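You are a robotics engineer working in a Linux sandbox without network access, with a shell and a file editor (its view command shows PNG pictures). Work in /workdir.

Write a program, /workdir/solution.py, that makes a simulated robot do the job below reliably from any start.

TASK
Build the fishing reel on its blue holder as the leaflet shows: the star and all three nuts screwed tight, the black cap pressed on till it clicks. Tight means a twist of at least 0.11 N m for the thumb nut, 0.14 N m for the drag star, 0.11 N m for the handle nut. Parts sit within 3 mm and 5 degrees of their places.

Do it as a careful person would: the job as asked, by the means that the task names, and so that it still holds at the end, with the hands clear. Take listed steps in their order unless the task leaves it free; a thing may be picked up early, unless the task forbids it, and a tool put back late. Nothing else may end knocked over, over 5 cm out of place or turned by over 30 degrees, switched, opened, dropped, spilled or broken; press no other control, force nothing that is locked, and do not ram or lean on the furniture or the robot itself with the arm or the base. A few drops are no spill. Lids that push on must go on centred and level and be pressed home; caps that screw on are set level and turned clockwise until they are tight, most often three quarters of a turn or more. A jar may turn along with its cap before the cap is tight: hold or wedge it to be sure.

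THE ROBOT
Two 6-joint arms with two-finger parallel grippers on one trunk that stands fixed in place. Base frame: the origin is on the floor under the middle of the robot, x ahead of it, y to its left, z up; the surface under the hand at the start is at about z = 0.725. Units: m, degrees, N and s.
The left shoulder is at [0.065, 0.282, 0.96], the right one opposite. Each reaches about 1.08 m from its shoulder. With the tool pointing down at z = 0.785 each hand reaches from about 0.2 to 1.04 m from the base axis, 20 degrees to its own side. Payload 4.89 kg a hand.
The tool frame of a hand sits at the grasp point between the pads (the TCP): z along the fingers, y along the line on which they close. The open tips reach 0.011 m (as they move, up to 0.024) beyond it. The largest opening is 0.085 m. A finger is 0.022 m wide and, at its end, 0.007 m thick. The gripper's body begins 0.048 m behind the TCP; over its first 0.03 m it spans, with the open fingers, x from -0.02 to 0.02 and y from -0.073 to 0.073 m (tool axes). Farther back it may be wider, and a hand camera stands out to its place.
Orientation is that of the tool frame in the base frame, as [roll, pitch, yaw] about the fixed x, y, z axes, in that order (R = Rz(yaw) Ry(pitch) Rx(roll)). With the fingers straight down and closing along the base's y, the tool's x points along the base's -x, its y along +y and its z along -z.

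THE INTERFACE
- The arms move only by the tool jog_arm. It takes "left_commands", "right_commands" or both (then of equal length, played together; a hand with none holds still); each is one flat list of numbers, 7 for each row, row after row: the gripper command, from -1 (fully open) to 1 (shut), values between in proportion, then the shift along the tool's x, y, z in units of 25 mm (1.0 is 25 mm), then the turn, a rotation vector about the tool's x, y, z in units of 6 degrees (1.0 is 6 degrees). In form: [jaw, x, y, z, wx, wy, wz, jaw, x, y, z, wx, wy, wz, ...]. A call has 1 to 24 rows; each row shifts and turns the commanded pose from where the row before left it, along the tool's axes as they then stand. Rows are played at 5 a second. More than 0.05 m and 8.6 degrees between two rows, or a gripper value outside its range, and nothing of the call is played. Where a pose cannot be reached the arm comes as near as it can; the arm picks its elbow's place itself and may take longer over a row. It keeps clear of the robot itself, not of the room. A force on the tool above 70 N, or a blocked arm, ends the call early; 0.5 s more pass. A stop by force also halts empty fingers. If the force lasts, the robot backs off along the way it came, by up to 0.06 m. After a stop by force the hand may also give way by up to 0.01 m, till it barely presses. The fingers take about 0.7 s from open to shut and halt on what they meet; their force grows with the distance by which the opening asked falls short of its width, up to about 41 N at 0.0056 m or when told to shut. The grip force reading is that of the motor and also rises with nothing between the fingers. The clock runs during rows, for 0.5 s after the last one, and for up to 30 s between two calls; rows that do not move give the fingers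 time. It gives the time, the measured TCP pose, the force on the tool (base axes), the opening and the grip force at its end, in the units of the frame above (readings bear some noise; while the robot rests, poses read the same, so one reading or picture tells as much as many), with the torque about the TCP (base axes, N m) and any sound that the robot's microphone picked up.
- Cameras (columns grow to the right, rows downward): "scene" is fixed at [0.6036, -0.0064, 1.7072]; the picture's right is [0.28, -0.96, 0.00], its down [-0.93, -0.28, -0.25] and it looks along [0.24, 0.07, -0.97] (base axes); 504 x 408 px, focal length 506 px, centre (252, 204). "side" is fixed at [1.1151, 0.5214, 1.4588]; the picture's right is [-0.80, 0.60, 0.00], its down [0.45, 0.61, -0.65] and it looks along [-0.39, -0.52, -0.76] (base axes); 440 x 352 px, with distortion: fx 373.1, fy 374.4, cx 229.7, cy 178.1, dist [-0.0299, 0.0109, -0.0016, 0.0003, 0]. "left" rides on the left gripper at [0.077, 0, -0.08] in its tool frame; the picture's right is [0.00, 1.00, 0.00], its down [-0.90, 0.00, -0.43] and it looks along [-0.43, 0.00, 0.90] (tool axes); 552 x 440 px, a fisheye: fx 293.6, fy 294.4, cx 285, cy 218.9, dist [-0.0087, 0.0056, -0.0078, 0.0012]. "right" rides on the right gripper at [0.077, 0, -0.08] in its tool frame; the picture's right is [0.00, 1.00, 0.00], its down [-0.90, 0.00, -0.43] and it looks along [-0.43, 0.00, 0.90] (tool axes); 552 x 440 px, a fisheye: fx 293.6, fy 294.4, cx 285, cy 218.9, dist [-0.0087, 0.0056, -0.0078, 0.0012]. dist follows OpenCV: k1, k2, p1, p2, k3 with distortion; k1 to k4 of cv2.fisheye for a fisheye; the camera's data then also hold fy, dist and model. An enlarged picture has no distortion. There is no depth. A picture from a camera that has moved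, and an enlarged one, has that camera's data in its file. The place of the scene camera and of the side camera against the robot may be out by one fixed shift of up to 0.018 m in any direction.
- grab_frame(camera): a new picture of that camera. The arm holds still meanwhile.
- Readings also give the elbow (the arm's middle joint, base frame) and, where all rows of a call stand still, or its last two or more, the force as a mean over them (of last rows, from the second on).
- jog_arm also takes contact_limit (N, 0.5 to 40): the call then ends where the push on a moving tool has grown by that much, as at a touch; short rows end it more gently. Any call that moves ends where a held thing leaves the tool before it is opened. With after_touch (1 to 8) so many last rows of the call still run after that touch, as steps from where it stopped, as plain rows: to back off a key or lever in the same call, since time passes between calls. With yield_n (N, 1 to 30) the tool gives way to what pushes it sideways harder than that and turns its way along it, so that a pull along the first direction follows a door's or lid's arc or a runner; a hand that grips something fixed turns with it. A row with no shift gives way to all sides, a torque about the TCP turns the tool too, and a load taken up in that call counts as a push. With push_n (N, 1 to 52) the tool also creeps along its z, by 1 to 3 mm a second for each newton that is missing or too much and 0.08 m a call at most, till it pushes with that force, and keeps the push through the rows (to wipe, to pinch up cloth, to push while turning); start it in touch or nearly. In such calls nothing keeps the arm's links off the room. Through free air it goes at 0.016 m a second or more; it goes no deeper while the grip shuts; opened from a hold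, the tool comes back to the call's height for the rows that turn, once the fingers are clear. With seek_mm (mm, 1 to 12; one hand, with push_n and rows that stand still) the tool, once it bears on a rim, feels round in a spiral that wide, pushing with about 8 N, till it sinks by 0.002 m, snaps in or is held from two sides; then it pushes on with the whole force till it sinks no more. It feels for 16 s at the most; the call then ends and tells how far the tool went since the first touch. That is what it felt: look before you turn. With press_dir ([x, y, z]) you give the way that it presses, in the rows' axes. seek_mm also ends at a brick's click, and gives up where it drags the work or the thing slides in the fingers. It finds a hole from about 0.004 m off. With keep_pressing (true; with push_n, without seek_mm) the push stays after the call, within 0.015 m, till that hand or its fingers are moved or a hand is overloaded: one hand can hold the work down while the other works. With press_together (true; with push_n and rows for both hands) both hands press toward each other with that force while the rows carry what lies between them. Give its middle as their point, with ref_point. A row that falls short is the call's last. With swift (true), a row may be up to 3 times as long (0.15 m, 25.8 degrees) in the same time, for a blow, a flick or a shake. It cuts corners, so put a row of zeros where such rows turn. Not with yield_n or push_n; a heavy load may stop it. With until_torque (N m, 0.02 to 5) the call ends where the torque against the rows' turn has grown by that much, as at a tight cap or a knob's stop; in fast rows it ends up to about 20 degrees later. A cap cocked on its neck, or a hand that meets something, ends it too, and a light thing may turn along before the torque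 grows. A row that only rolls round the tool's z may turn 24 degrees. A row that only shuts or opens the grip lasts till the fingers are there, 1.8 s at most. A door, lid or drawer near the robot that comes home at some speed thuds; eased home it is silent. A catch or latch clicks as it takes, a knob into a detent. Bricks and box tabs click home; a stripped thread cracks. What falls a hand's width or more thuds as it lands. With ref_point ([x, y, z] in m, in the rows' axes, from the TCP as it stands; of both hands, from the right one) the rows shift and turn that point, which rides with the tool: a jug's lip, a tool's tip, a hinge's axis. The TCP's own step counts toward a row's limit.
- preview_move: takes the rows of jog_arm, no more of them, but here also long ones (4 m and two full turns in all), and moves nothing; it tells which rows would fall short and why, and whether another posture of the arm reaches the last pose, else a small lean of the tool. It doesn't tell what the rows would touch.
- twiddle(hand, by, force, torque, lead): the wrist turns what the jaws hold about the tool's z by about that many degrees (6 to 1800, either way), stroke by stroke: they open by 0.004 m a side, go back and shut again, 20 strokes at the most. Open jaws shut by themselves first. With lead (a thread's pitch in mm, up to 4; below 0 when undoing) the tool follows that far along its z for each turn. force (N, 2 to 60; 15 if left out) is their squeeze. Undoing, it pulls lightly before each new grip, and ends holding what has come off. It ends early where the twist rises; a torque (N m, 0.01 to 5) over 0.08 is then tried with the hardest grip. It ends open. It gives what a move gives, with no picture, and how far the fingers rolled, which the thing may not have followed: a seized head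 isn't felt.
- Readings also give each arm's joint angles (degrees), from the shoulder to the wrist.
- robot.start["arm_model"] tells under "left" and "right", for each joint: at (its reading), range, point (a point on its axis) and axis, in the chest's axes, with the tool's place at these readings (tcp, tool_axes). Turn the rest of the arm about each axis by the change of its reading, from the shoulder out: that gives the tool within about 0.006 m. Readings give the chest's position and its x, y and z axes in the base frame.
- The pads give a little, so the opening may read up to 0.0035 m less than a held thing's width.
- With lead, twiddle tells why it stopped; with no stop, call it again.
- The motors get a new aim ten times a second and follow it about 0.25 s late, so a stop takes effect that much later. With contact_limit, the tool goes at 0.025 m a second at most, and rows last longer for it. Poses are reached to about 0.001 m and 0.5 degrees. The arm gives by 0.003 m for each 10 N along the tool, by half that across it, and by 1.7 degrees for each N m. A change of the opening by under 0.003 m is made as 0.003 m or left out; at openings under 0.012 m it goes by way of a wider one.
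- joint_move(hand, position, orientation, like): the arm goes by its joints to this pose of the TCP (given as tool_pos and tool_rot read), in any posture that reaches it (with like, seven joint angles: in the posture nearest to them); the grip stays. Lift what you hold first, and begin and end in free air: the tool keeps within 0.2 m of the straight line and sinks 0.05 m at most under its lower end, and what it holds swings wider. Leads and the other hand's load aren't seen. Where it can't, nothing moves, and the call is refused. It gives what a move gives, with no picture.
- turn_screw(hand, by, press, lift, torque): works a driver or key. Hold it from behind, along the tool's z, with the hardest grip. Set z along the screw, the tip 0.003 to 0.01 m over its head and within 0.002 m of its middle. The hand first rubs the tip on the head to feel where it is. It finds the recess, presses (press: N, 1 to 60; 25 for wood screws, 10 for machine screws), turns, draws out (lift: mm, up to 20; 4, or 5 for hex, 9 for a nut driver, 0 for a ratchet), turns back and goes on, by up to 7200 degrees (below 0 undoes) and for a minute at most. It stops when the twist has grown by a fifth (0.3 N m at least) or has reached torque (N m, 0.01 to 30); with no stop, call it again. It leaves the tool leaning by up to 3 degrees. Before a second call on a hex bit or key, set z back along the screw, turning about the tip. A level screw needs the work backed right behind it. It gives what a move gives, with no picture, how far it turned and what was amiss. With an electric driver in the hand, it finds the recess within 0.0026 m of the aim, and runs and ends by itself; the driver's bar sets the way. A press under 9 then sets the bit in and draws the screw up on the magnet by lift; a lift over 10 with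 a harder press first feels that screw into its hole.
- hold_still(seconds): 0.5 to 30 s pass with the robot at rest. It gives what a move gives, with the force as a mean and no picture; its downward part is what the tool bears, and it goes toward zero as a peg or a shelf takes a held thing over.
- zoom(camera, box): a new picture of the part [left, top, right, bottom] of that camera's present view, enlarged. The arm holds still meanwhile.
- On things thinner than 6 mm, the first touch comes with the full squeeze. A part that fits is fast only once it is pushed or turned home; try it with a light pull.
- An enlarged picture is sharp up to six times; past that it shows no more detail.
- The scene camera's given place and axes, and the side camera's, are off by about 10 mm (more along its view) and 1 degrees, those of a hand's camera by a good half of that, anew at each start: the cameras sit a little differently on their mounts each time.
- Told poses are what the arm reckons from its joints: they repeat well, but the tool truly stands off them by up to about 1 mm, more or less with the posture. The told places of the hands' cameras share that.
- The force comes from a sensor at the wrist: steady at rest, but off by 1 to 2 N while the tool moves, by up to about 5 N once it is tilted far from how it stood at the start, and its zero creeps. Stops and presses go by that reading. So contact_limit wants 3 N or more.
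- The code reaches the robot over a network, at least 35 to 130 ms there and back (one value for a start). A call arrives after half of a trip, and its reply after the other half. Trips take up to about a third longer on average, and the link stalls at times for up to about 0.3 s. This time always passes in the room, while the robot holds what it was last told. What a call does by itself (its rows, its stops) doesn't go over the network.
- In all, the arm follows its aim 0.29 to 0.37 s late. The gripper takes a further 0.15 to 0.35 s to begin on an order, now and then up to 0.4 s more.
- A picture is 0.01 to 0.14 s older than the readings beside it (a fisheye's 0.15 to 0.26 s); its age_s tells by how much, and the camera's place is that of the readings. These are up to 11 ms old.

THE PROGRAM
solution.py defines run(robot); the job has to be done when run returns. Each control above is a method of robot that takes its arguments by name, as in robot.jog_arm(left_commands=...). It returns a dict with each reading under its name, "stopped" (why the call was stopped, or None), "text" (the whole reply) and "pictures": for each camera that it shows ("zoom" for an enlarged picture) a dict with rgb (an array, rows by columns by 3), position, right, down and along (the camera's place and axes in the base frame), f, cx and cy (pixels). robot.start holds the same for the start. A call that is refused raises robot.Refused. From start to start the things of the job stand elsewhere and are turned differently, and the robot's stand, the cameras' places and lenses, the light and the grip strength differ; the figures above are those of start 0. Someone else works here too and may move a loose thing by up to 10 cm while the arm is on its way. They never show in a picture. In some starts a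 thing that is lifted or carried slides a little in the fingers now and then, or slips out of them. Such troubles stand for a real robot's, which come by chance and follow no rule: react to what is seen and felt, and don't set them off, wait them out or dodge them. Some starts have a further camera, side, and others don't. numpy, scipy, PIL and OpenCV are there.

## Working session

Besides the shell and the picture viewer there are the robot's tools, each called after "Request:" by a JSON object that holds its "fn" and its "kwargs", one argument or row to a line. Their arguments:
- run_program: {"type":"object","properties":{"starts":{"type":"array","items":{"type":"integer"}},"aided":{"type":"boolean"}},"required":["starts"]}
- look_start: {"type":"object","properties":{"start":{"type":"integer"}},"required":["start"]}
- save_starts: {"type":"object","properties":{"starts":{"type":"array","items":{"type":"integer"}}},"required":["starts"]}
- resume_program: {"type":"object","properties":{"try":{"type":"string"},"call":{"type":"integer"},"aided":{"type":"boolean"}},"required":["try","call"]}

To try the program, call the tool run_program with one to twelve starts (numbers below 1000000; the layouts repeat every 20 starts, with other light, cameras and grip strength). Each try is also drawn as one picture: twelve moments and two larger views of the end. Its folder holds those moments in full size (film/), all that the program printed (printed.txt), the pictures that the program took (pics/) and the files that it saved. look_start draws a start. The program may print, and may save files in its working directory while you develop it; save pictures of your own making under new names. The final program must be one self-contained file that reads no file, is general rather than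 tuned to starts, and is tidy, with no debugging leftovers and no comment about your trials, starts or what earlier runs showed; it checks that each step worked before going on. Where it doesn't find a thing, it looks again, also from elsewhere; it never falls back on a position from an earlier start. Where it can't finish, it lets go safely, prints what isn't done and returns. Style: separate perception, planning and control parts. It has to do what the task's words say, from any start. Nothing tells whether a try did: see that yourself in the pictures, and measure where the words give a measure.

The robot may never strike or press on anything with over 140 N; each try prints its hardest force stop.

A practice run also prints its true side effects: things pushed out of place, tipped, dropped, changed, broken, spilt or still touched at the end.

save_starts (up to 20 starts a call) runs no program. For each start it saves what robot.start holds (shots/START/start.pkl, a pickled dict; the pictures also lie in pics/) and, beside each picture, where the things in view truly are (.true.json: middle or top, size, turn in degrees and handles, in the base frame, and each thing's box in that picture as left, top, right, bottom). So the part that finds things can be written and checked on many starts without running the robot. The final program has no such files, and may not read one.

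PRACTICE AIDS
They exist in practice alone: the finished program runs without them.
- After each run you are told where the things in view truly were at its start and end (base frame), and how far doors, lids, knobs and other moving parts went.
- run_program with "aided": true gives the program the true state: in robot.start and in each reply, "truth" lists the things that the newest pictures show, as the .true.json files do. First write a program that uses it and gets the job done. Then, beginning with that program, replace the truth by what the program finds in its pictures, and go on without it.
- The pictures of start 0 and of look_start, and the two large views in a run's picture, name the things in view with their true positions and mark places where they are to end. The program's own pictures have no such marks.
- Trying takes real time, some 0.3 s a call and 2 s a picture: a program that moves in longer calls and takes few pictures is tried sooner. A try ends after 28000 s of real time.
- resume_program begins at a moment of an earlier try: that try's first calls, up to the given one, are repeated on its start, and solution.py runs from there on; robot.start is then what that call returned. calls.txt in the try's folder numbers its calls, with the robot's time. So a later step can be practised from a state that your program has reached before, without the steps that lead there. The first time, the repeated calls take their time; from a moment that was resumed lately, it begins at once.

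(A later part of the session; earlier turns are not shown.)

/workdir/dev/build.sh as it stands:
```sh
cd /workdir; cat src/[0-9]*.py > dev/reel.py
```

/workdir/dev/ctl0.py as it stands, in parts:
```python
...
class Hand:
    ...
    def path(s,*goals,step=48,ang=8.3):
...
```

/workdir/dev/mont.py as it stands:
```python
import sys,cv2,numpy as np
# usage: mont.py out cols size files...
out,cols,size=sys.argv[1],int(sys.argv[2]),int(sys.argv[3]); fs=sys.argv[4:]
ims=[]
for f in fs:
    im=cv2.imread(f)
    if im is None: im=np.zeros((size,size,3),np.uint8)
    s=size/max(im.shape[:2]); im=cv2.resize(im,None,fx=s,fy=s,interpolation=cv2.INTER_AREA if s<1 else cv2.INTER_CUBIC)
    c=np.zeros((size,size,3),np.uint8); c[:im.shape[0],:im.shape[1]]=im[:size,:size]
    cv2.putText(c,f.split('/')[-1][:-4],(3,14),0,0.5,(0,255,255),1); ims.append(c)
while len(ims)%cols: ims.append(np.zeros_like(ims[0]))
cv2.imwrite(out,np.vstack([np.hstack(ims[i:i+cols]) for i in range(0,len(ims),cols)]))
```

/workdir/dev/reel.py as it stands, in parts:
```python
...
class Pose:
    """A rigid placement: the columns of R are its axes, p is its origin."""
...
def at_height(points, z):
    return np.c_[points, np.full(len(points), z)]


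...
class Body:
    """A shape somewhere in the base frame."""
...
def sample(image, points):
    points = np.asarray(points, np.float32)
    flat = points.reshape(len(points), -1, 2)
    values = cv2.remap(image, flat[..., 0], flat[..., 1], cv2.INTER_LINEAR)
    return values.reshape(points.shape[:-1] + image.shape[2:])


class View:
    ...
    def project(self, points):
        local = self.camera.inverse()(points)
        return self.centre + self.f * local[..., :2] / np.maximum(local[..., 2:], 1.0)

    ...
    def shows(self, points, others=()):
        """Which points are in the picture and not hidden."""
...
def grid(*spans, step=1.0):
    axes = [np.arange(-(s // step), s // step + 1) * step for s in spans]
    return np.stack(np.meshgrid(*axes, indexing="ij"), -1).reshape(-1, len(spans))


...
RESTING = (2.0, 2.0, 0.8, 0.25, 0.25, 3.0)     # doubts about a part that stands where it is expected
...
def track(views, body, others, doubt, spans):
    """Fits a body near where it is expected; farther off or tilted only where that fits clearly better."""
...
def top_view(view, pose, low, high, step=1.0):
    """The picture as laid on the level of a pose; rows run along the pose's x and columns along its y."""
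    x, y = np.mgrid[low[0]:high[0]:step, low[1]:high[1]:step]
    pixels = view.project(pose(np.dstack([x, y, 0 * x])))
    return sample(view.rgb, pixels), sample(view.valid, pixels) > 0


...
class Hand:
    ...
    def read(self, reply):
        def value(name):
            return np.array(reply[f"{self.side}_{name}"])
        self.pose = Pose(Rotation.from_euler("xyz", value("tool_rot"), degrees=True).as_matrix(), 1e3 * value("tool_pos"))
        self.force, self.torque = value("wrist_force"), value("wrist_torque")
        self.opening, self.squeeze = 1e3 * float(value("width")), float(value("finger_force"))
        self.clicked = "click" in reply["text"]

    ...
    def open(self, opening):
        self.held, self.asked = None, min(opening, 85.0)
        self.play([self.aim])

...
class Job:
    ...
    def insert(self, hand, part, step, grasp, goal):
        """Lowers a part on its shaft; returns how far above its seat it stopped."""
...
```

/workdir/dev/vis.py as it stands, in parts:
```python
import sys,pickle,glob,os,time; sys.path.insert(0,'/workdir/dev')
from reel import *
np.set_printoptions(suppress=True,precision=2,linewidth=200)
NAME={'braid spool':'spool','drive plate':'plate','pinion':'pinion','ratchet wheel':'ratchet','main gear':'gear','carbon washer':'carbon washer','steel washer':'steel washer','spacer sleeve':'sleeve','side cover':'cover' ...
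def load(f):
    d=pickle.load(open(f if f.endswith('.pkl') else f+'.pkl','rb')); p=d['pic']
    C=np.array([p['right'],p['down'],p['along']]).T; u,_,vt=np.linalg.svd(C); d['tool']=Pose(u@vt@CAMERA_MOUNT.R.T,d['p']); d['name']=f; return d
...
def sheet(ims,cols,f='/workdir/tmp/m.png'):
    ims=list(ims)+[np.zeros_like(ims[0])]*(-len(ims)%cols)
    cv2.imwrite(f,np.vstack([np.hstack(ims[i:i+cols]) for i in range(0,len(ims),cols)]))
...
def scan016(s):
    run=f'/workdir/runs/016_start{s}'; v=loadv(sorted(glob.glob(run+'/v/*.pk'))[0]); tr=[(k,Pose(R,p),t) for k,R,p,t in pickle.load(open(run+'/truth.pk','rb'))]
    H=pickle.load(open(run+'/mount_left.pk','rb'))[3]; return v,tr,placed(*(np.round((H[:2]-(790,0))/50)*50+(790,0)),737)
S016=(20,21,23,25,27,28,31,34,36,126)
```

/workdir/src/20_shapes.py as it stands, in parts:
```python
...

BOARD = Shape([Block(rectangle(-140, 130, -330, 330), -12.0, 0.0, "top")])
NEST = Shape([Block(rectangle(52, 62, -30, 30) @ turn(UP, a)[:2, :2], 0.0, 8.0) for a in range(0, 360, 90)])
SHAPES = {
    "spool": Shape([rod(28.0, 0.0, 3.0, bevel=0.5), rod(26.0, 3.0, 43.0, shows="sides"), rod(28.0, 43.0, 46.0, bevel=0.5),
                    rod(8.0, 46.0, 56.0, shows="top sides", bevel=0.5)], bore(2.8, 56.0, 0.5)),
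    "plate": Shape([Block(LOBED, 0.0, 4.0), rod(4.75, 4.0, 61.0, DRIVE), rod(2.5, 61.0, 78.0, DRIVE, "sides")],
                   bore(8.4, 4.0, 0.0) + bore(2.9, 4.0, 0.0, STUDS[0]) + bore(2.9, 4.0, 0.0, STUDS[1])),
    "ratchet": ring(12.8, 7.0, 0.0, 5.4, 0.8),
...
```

View /workdir/tmp/m.png

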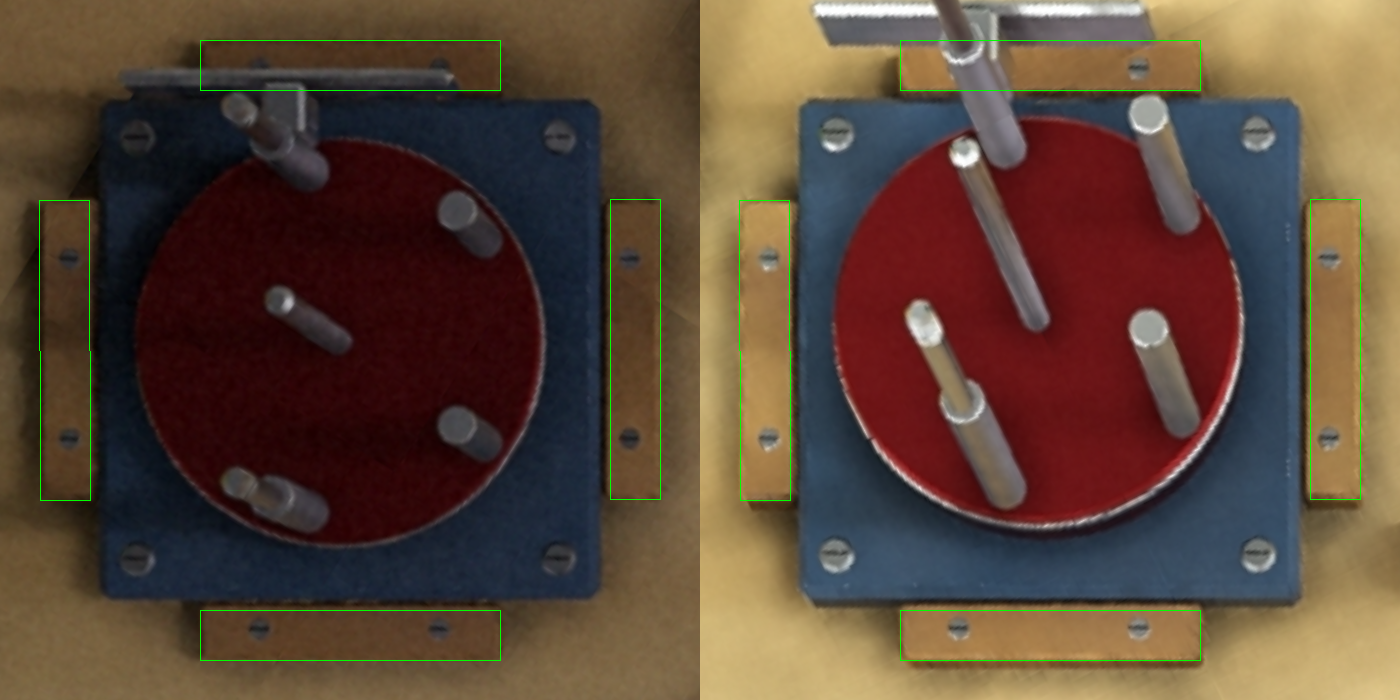

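```bash
cd /workdir; sed -i 's/rectangle(-140, 130, -330, 330)/rectangle(-160, 120, -325, 325)/' src/20_shapes.py; sh dev/build.sh; cat > tmp/a.py <<'E'
import sys; sys.path.insert(0,'/workdir/dev')
from vis import *
import matplotlib; matplotlib.use('Agg'); import matplotlib.pyplot as plt
cams=pickle.load(open('tmp/cams016.pk','rb'))
REST={'plate':747,'ratchet':742,'gear':742,'carbon washer':745,'steel washer':745,'star':741}
D={}
for s in S016:
    v,tr,H=scan016(s); v.camera=Pose(*cams[s]); L=np.log(cv2.GaussianBlur(v.rgb.astype(np.float32),(0,0),1.2)+6)
    P=H(at_height(grid(130,310,step=5)+(-20,0),0)); ref=np.median(sample(L,v.project(P)),0); print(s,np.exp(ref).round(0))
    D.setdefault('wood',[]).append(sample(L,v.project(P[::9]))-ref); D.setdefault('table',[]).append(sample(L,v.project(H(at_height(grid(5,300,step=5)+(-180,0),-12))))-ref)
    for k,T,_ in tr:
        T.p[2]=REST.get(k,737 if T.p[2]>731 else 725); sc,b=track([v],Body(SHAPES[k],T),[],RESTING,(2,2,0))
        if sc<0.4: print('  low',k,round(sc,2)); continue
        p=b.pose(b.shape.skin); p=p[v.shows(p,[b])]; D.setdefault(k,[]).append(sample(L,v.project(p))-ref)
fig,ax=plt.subplots(4,8,figsize=(20,10)); ax=ax.ravel()
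for i,(k,l) in enumerate(D.items()):
    for a in l:
        ax[2*i].plot(a[:,0]-a[:,1],a[:,2]-a[:,1],'.',ms=2); ax[2*i+1].plot(a[:,1],a[:,2]-a[:,1],'.',ms=2)
    ax[2*i].set(title=k+' r-g,b-g',xlim=(-.8,1.5),ylim=(-1.3,1.2)); ax[2*i+1].set(title='g,b-g',xlim=(-2.5,1),ylim=(-1.3,1.2)); ax[2*i].grid(); ax[2*i+1].grid()
plt.tight_layout(); plt.savefig('tmp/m.png',dpi=75)
E
python3 tmp/a.py
```

```text
Traceback (most recent call last):
  File "/workdir/tmp/a.py", line 3, in <module>
    import matplotlib; matplotlib.use('Agg'); import matplotlib.pyplot as plt
    ^^^^^^^^^^^^^^^^^
ModuleNotFoundError: No module named 'matplotlib'
```

View /workdir/tmp/m.png

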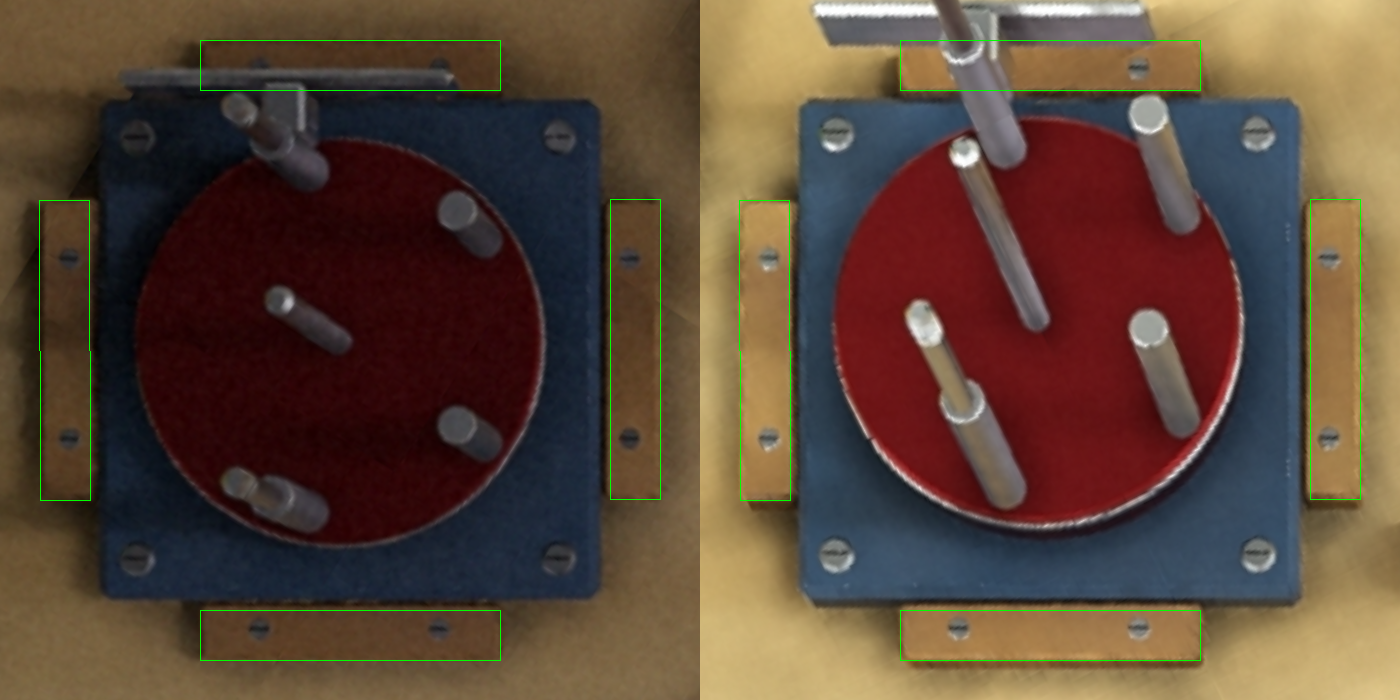

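```bash
cd /workdir; python3 - <<'E'
s=open('tmp/a.py').read().replace("import matplotlib; matplotlib.use('Agg'); import matplotlib.pyplot as plt\n","")
s=s[:s.index('fig,ax')]+'''
for k,l in D.items():
    f=lambda a:np.c_[a[:,0]-a[:,1],a[:,2]-a[:,1],a[:,1]]
    m=np.array([np.median(f(a),0) for a in l]); A=f(np.concatenate(l))
    print(f'{k:14s}','median range',m.min(0),m.max(0),' pct15/85',np.percentile(A,15,0),np.percentile(A,85,0))
'''
open('tmp/a.py','w').write(s)
E
python3 tmp/a.py
```

```text
20 [192. 166. 110.]
21 [209. 176. 120.]
23 [118.  96.  67.]
25 [215. 188. 127.]
27 [177. 151. 106.]
28 [171. 134.  88.]
  low cover 0.33
31 [178. 138.  84.]
34 [208. 167. 108.]
36 [213. 187. 129.]
126 [150. 115.  71.]
wood           median range [-0.01 -0.01 -0.  ] [-0.    0.01  0.01]  pct15/85 [-0.04 -0.05 -0.52] [0.03 0.18 0.16]
table          median range [-0.39  0.2  -0.05] [-0.3   0.23  0.02]  pct15/85 [-0.37  0.2  -0.1 ] [-0.31  0.23  0.07]
spool          median range [-0.02 -0.65 -0.42] [ 0.04 -0.52 -0.21]  pct15/85 [-0.34 -0.97 -0.56] [ 0.06 -0.32 -0.01]
plate          median range [-0.03 -0.06 -0.48] [ 0.02  0.11 -0.23]  pct15/85 [-0.12 -0.46 -0.58] [ 0.08  0.29 -0.19]
pinion         median range [-0.07 -0.42 -0.73] [ 0.15 -0.15 -0.42]  pct15/85 [ 0.01 -0.54 -0.86] [ 0.19 -0.18 -0.33]
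ratchet        median range [-0.06  0.11 -1.26] [-0.    0.18 -0.78]  pct15/85 [-0.16  0.03 -1.3 ] [ 0.02  0.37 -0.61]
gear           median range [ 0.08 -0.57 -0.64] [ 0.14 -0.36 -0.36]  pct15/85 [ 0.07 -0.59 -0.66] [ 0.18 -0.25 -0.38]
carbon washer  median range [-0.05  0.08 -0.73] [-0.    0.14 -0.56]  pct15/85 [-0.16  0.07 -0.96] [ 0.    0.37 -0.44]
steel washer   median range [-0.11  0.19 -0.32] [-0.06  0.24 -0.12]  pct15/85 [-0.16  0.14 -0.3 ] [-0.04  0.36 -0.09]
sleeve         median range [-0.13  0.21 -0.26] [-0.08  0.28  0.17]  pct15/85 [-0.15  0.18 -0.31] [-0.06  0.32  0.19]
cover          median range [ 0.24  0.33 -1.33] [ 0.71  0.38 -0.71]  pct15/85 [ 0.08 -0.06 -1.78] [ 1.23  0.43 -0.42]
crank          median range [-0.2   0.31 -0.96] [-0.12  0.38 -0.77]  pct15/85 [-0.21  0.13 -1.33] [-0.03  0.4  -0.  ]
thumb nut      median range [-0.1   0.09 -0.37] [-0.01  0.22 -0.05]  pct15/85 [-0.15  0.01 -0.44] [ 0.01  0.34 -0.07]
cap            median range [-0.06  0.08 -0.94] [-0.01  0.15 -0.63]  pct15/85 [-0.16  0.04 -1.04] [ 0.01  0.37 -0.28]
star           median range [-0.05 -0.51 -0.21] [ 0.05 -0.37  0.08]  pct15/85 [-0.02 -0.55 -0.44] [ 0.1  -0.25  0.11]
```

```bash
cd /workdir; cat > tmp/a.py <<'E'
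import sys; sys.path.insert(0,'/workdir/dev')
from vis import *
cams=pickle.load(open('tmp/cams016.pk','rb'))
P={"wood": (0,0,0), "table": (-0.35,0.21,0), "grey": (-0.15,0.35,-.1),"black":(-0.15,0.35,-1.0), "brass": (0.05,-0.45,-.3), "braid": (-0.35,-0.9,0), "red": (0.8,0.35,-1.3), "blue": (-0.7,1.0,-.9)}
C=np.array([(200,220,240),(150,200,150),(130,130,130),(0,0,0),(0,160,220),(0,255,0),(0,0,255),(255,0,0)],np.uint8)
ims=[]
for s in (23,36,28,31,126,25):
    v,tr,H=scan016(s); v.camera=Pose(*cams[s]); L=np.log(cv2.GaussianBlur(v.rgb.astype(np.float32),(0,0),1.0)+6)
    L-=np.median(sample(L,v.project(H(at_height(grid(130,310,step=5)+(-20,0),0)))),0)
    F=np.dstack([L[...,0]-L[...,1],L[...,2]-L[...,1],L[...,1]])
    d=np.stack([(((F-p)*(1,1,.3))**2).sum(2) for p in P.values()],-1); v.rgb=C[d.argmin(2)]
    ims.append(top_view(v,H,(-220,-420),(200,420),1.0)[0][::-1,::-1])
sheet(ims,2)
E
python3 tmp/a.py
```

```text
(no output)
```

View /workdir/tmp/m.png

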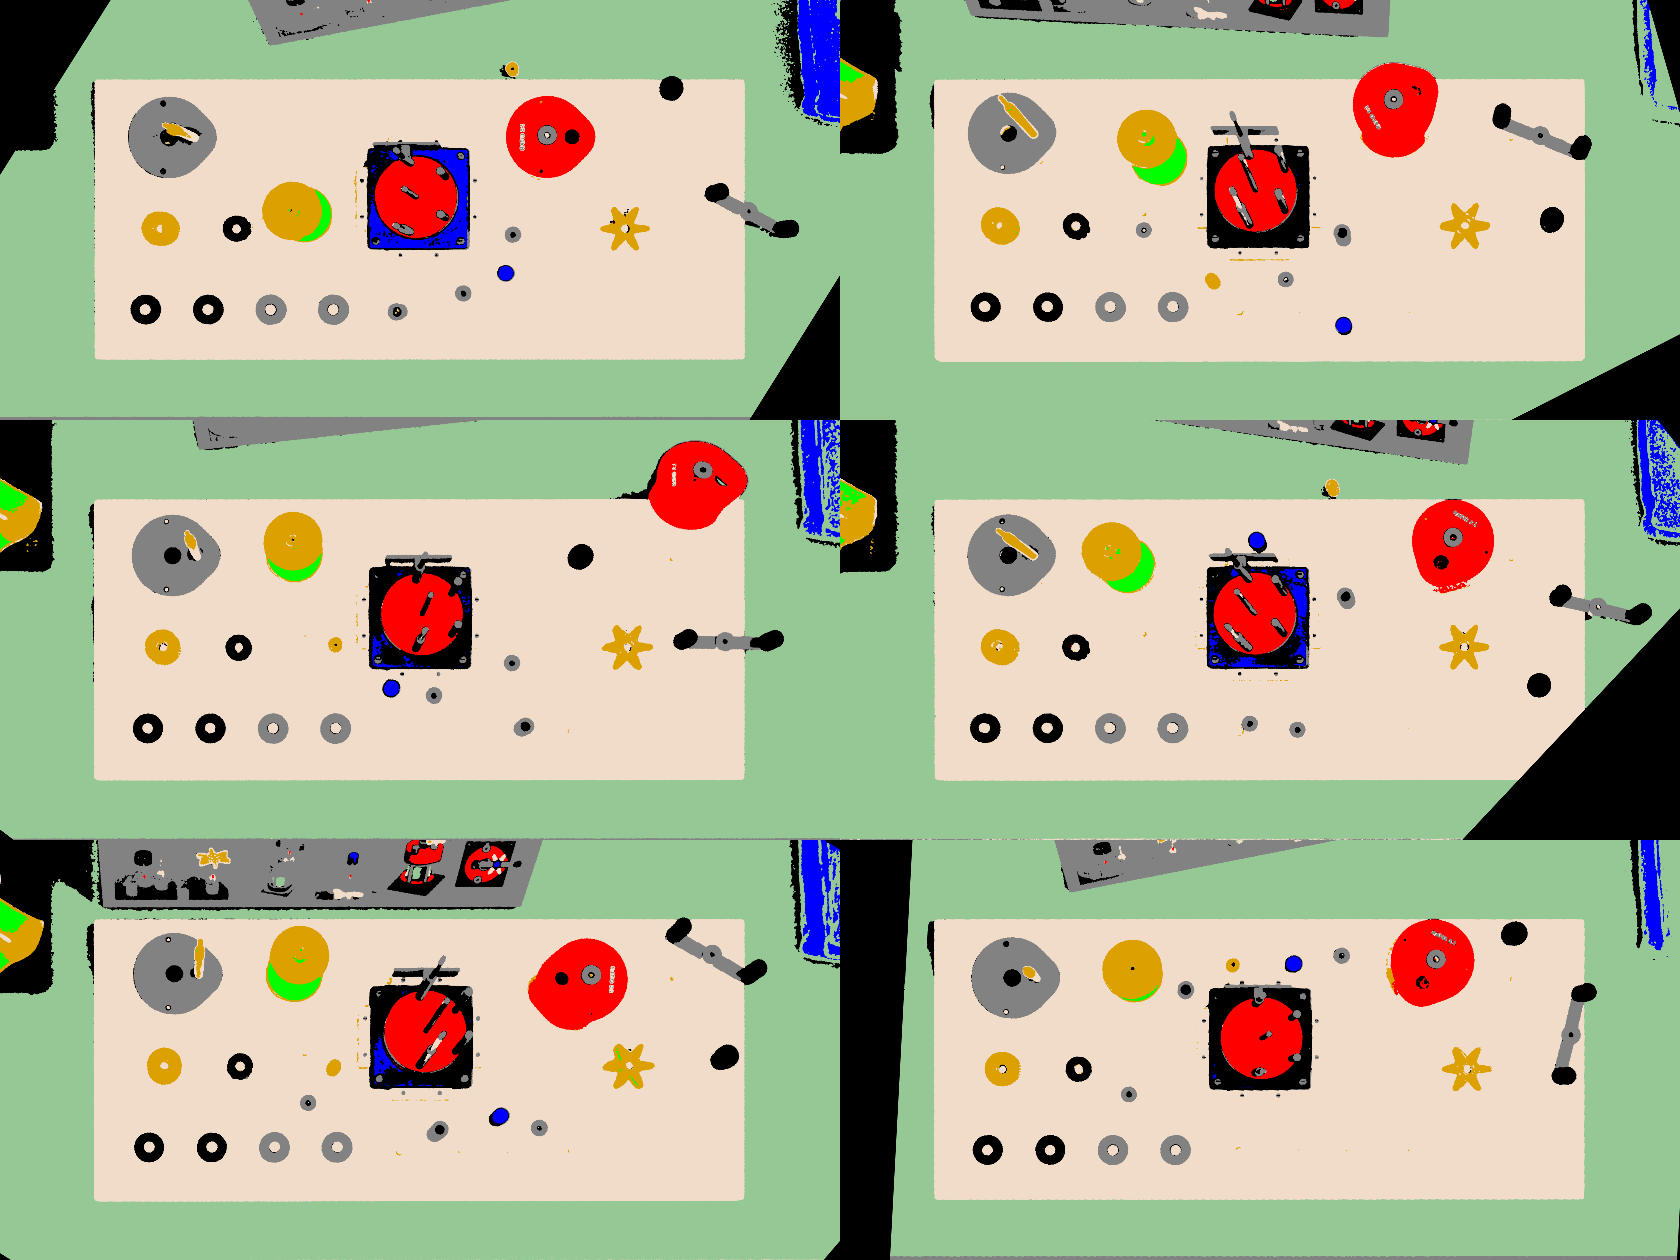

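```bash
cd /workdir; ls shots | tr '\n' ' '; ls shots/*/pics/000_side.png | tr '\n' ' '; python3 dev/mont.py tmp/m.png 4 440 $(ls shots/*/pics/000_side.png | head -12)
```

```text
0 1 10 106 11 12 126 13 14 15 16 17 18 19 2 20 21 22 23 26 29 3 4 49 5 6 69 7 8 9 shots/0/pics/000_side.png shots/1/pics/000_side.png shots/10/pics/000_side.png shots/106/pics/000_side.png shots/11/pics/000_side.png shots/12/pics/000_side.png shots/126/pics/000_side.png shots/13/pics/000_side.png shots/14/pics/000_side.png shots/15/pics/000_side.png shots/16/pics/000_side.png shots/17/pics/000_side.png shots/18/pics/000_side.png shots/19/pics/000_side.png shots/2/pics/000_side.png shots/20/pics/000_side.png shots/21/pics/000_side.png shots/22/pics/000_side.png shots/23/pics/000_side.png shots/26/pics/000_side.png shots/29/pics/000_side.png shots/3/pics/000_side.png shots/4/pics/000_side.png shots/49/pics/000_side.png shots/5/pics/000_side.png shots/6/pics/000_side.png shots/69/pics/000_side.png shots/7/pics/000_side.png shots/8/pics/000_side.png shots/9/pics/000_side.png 
```

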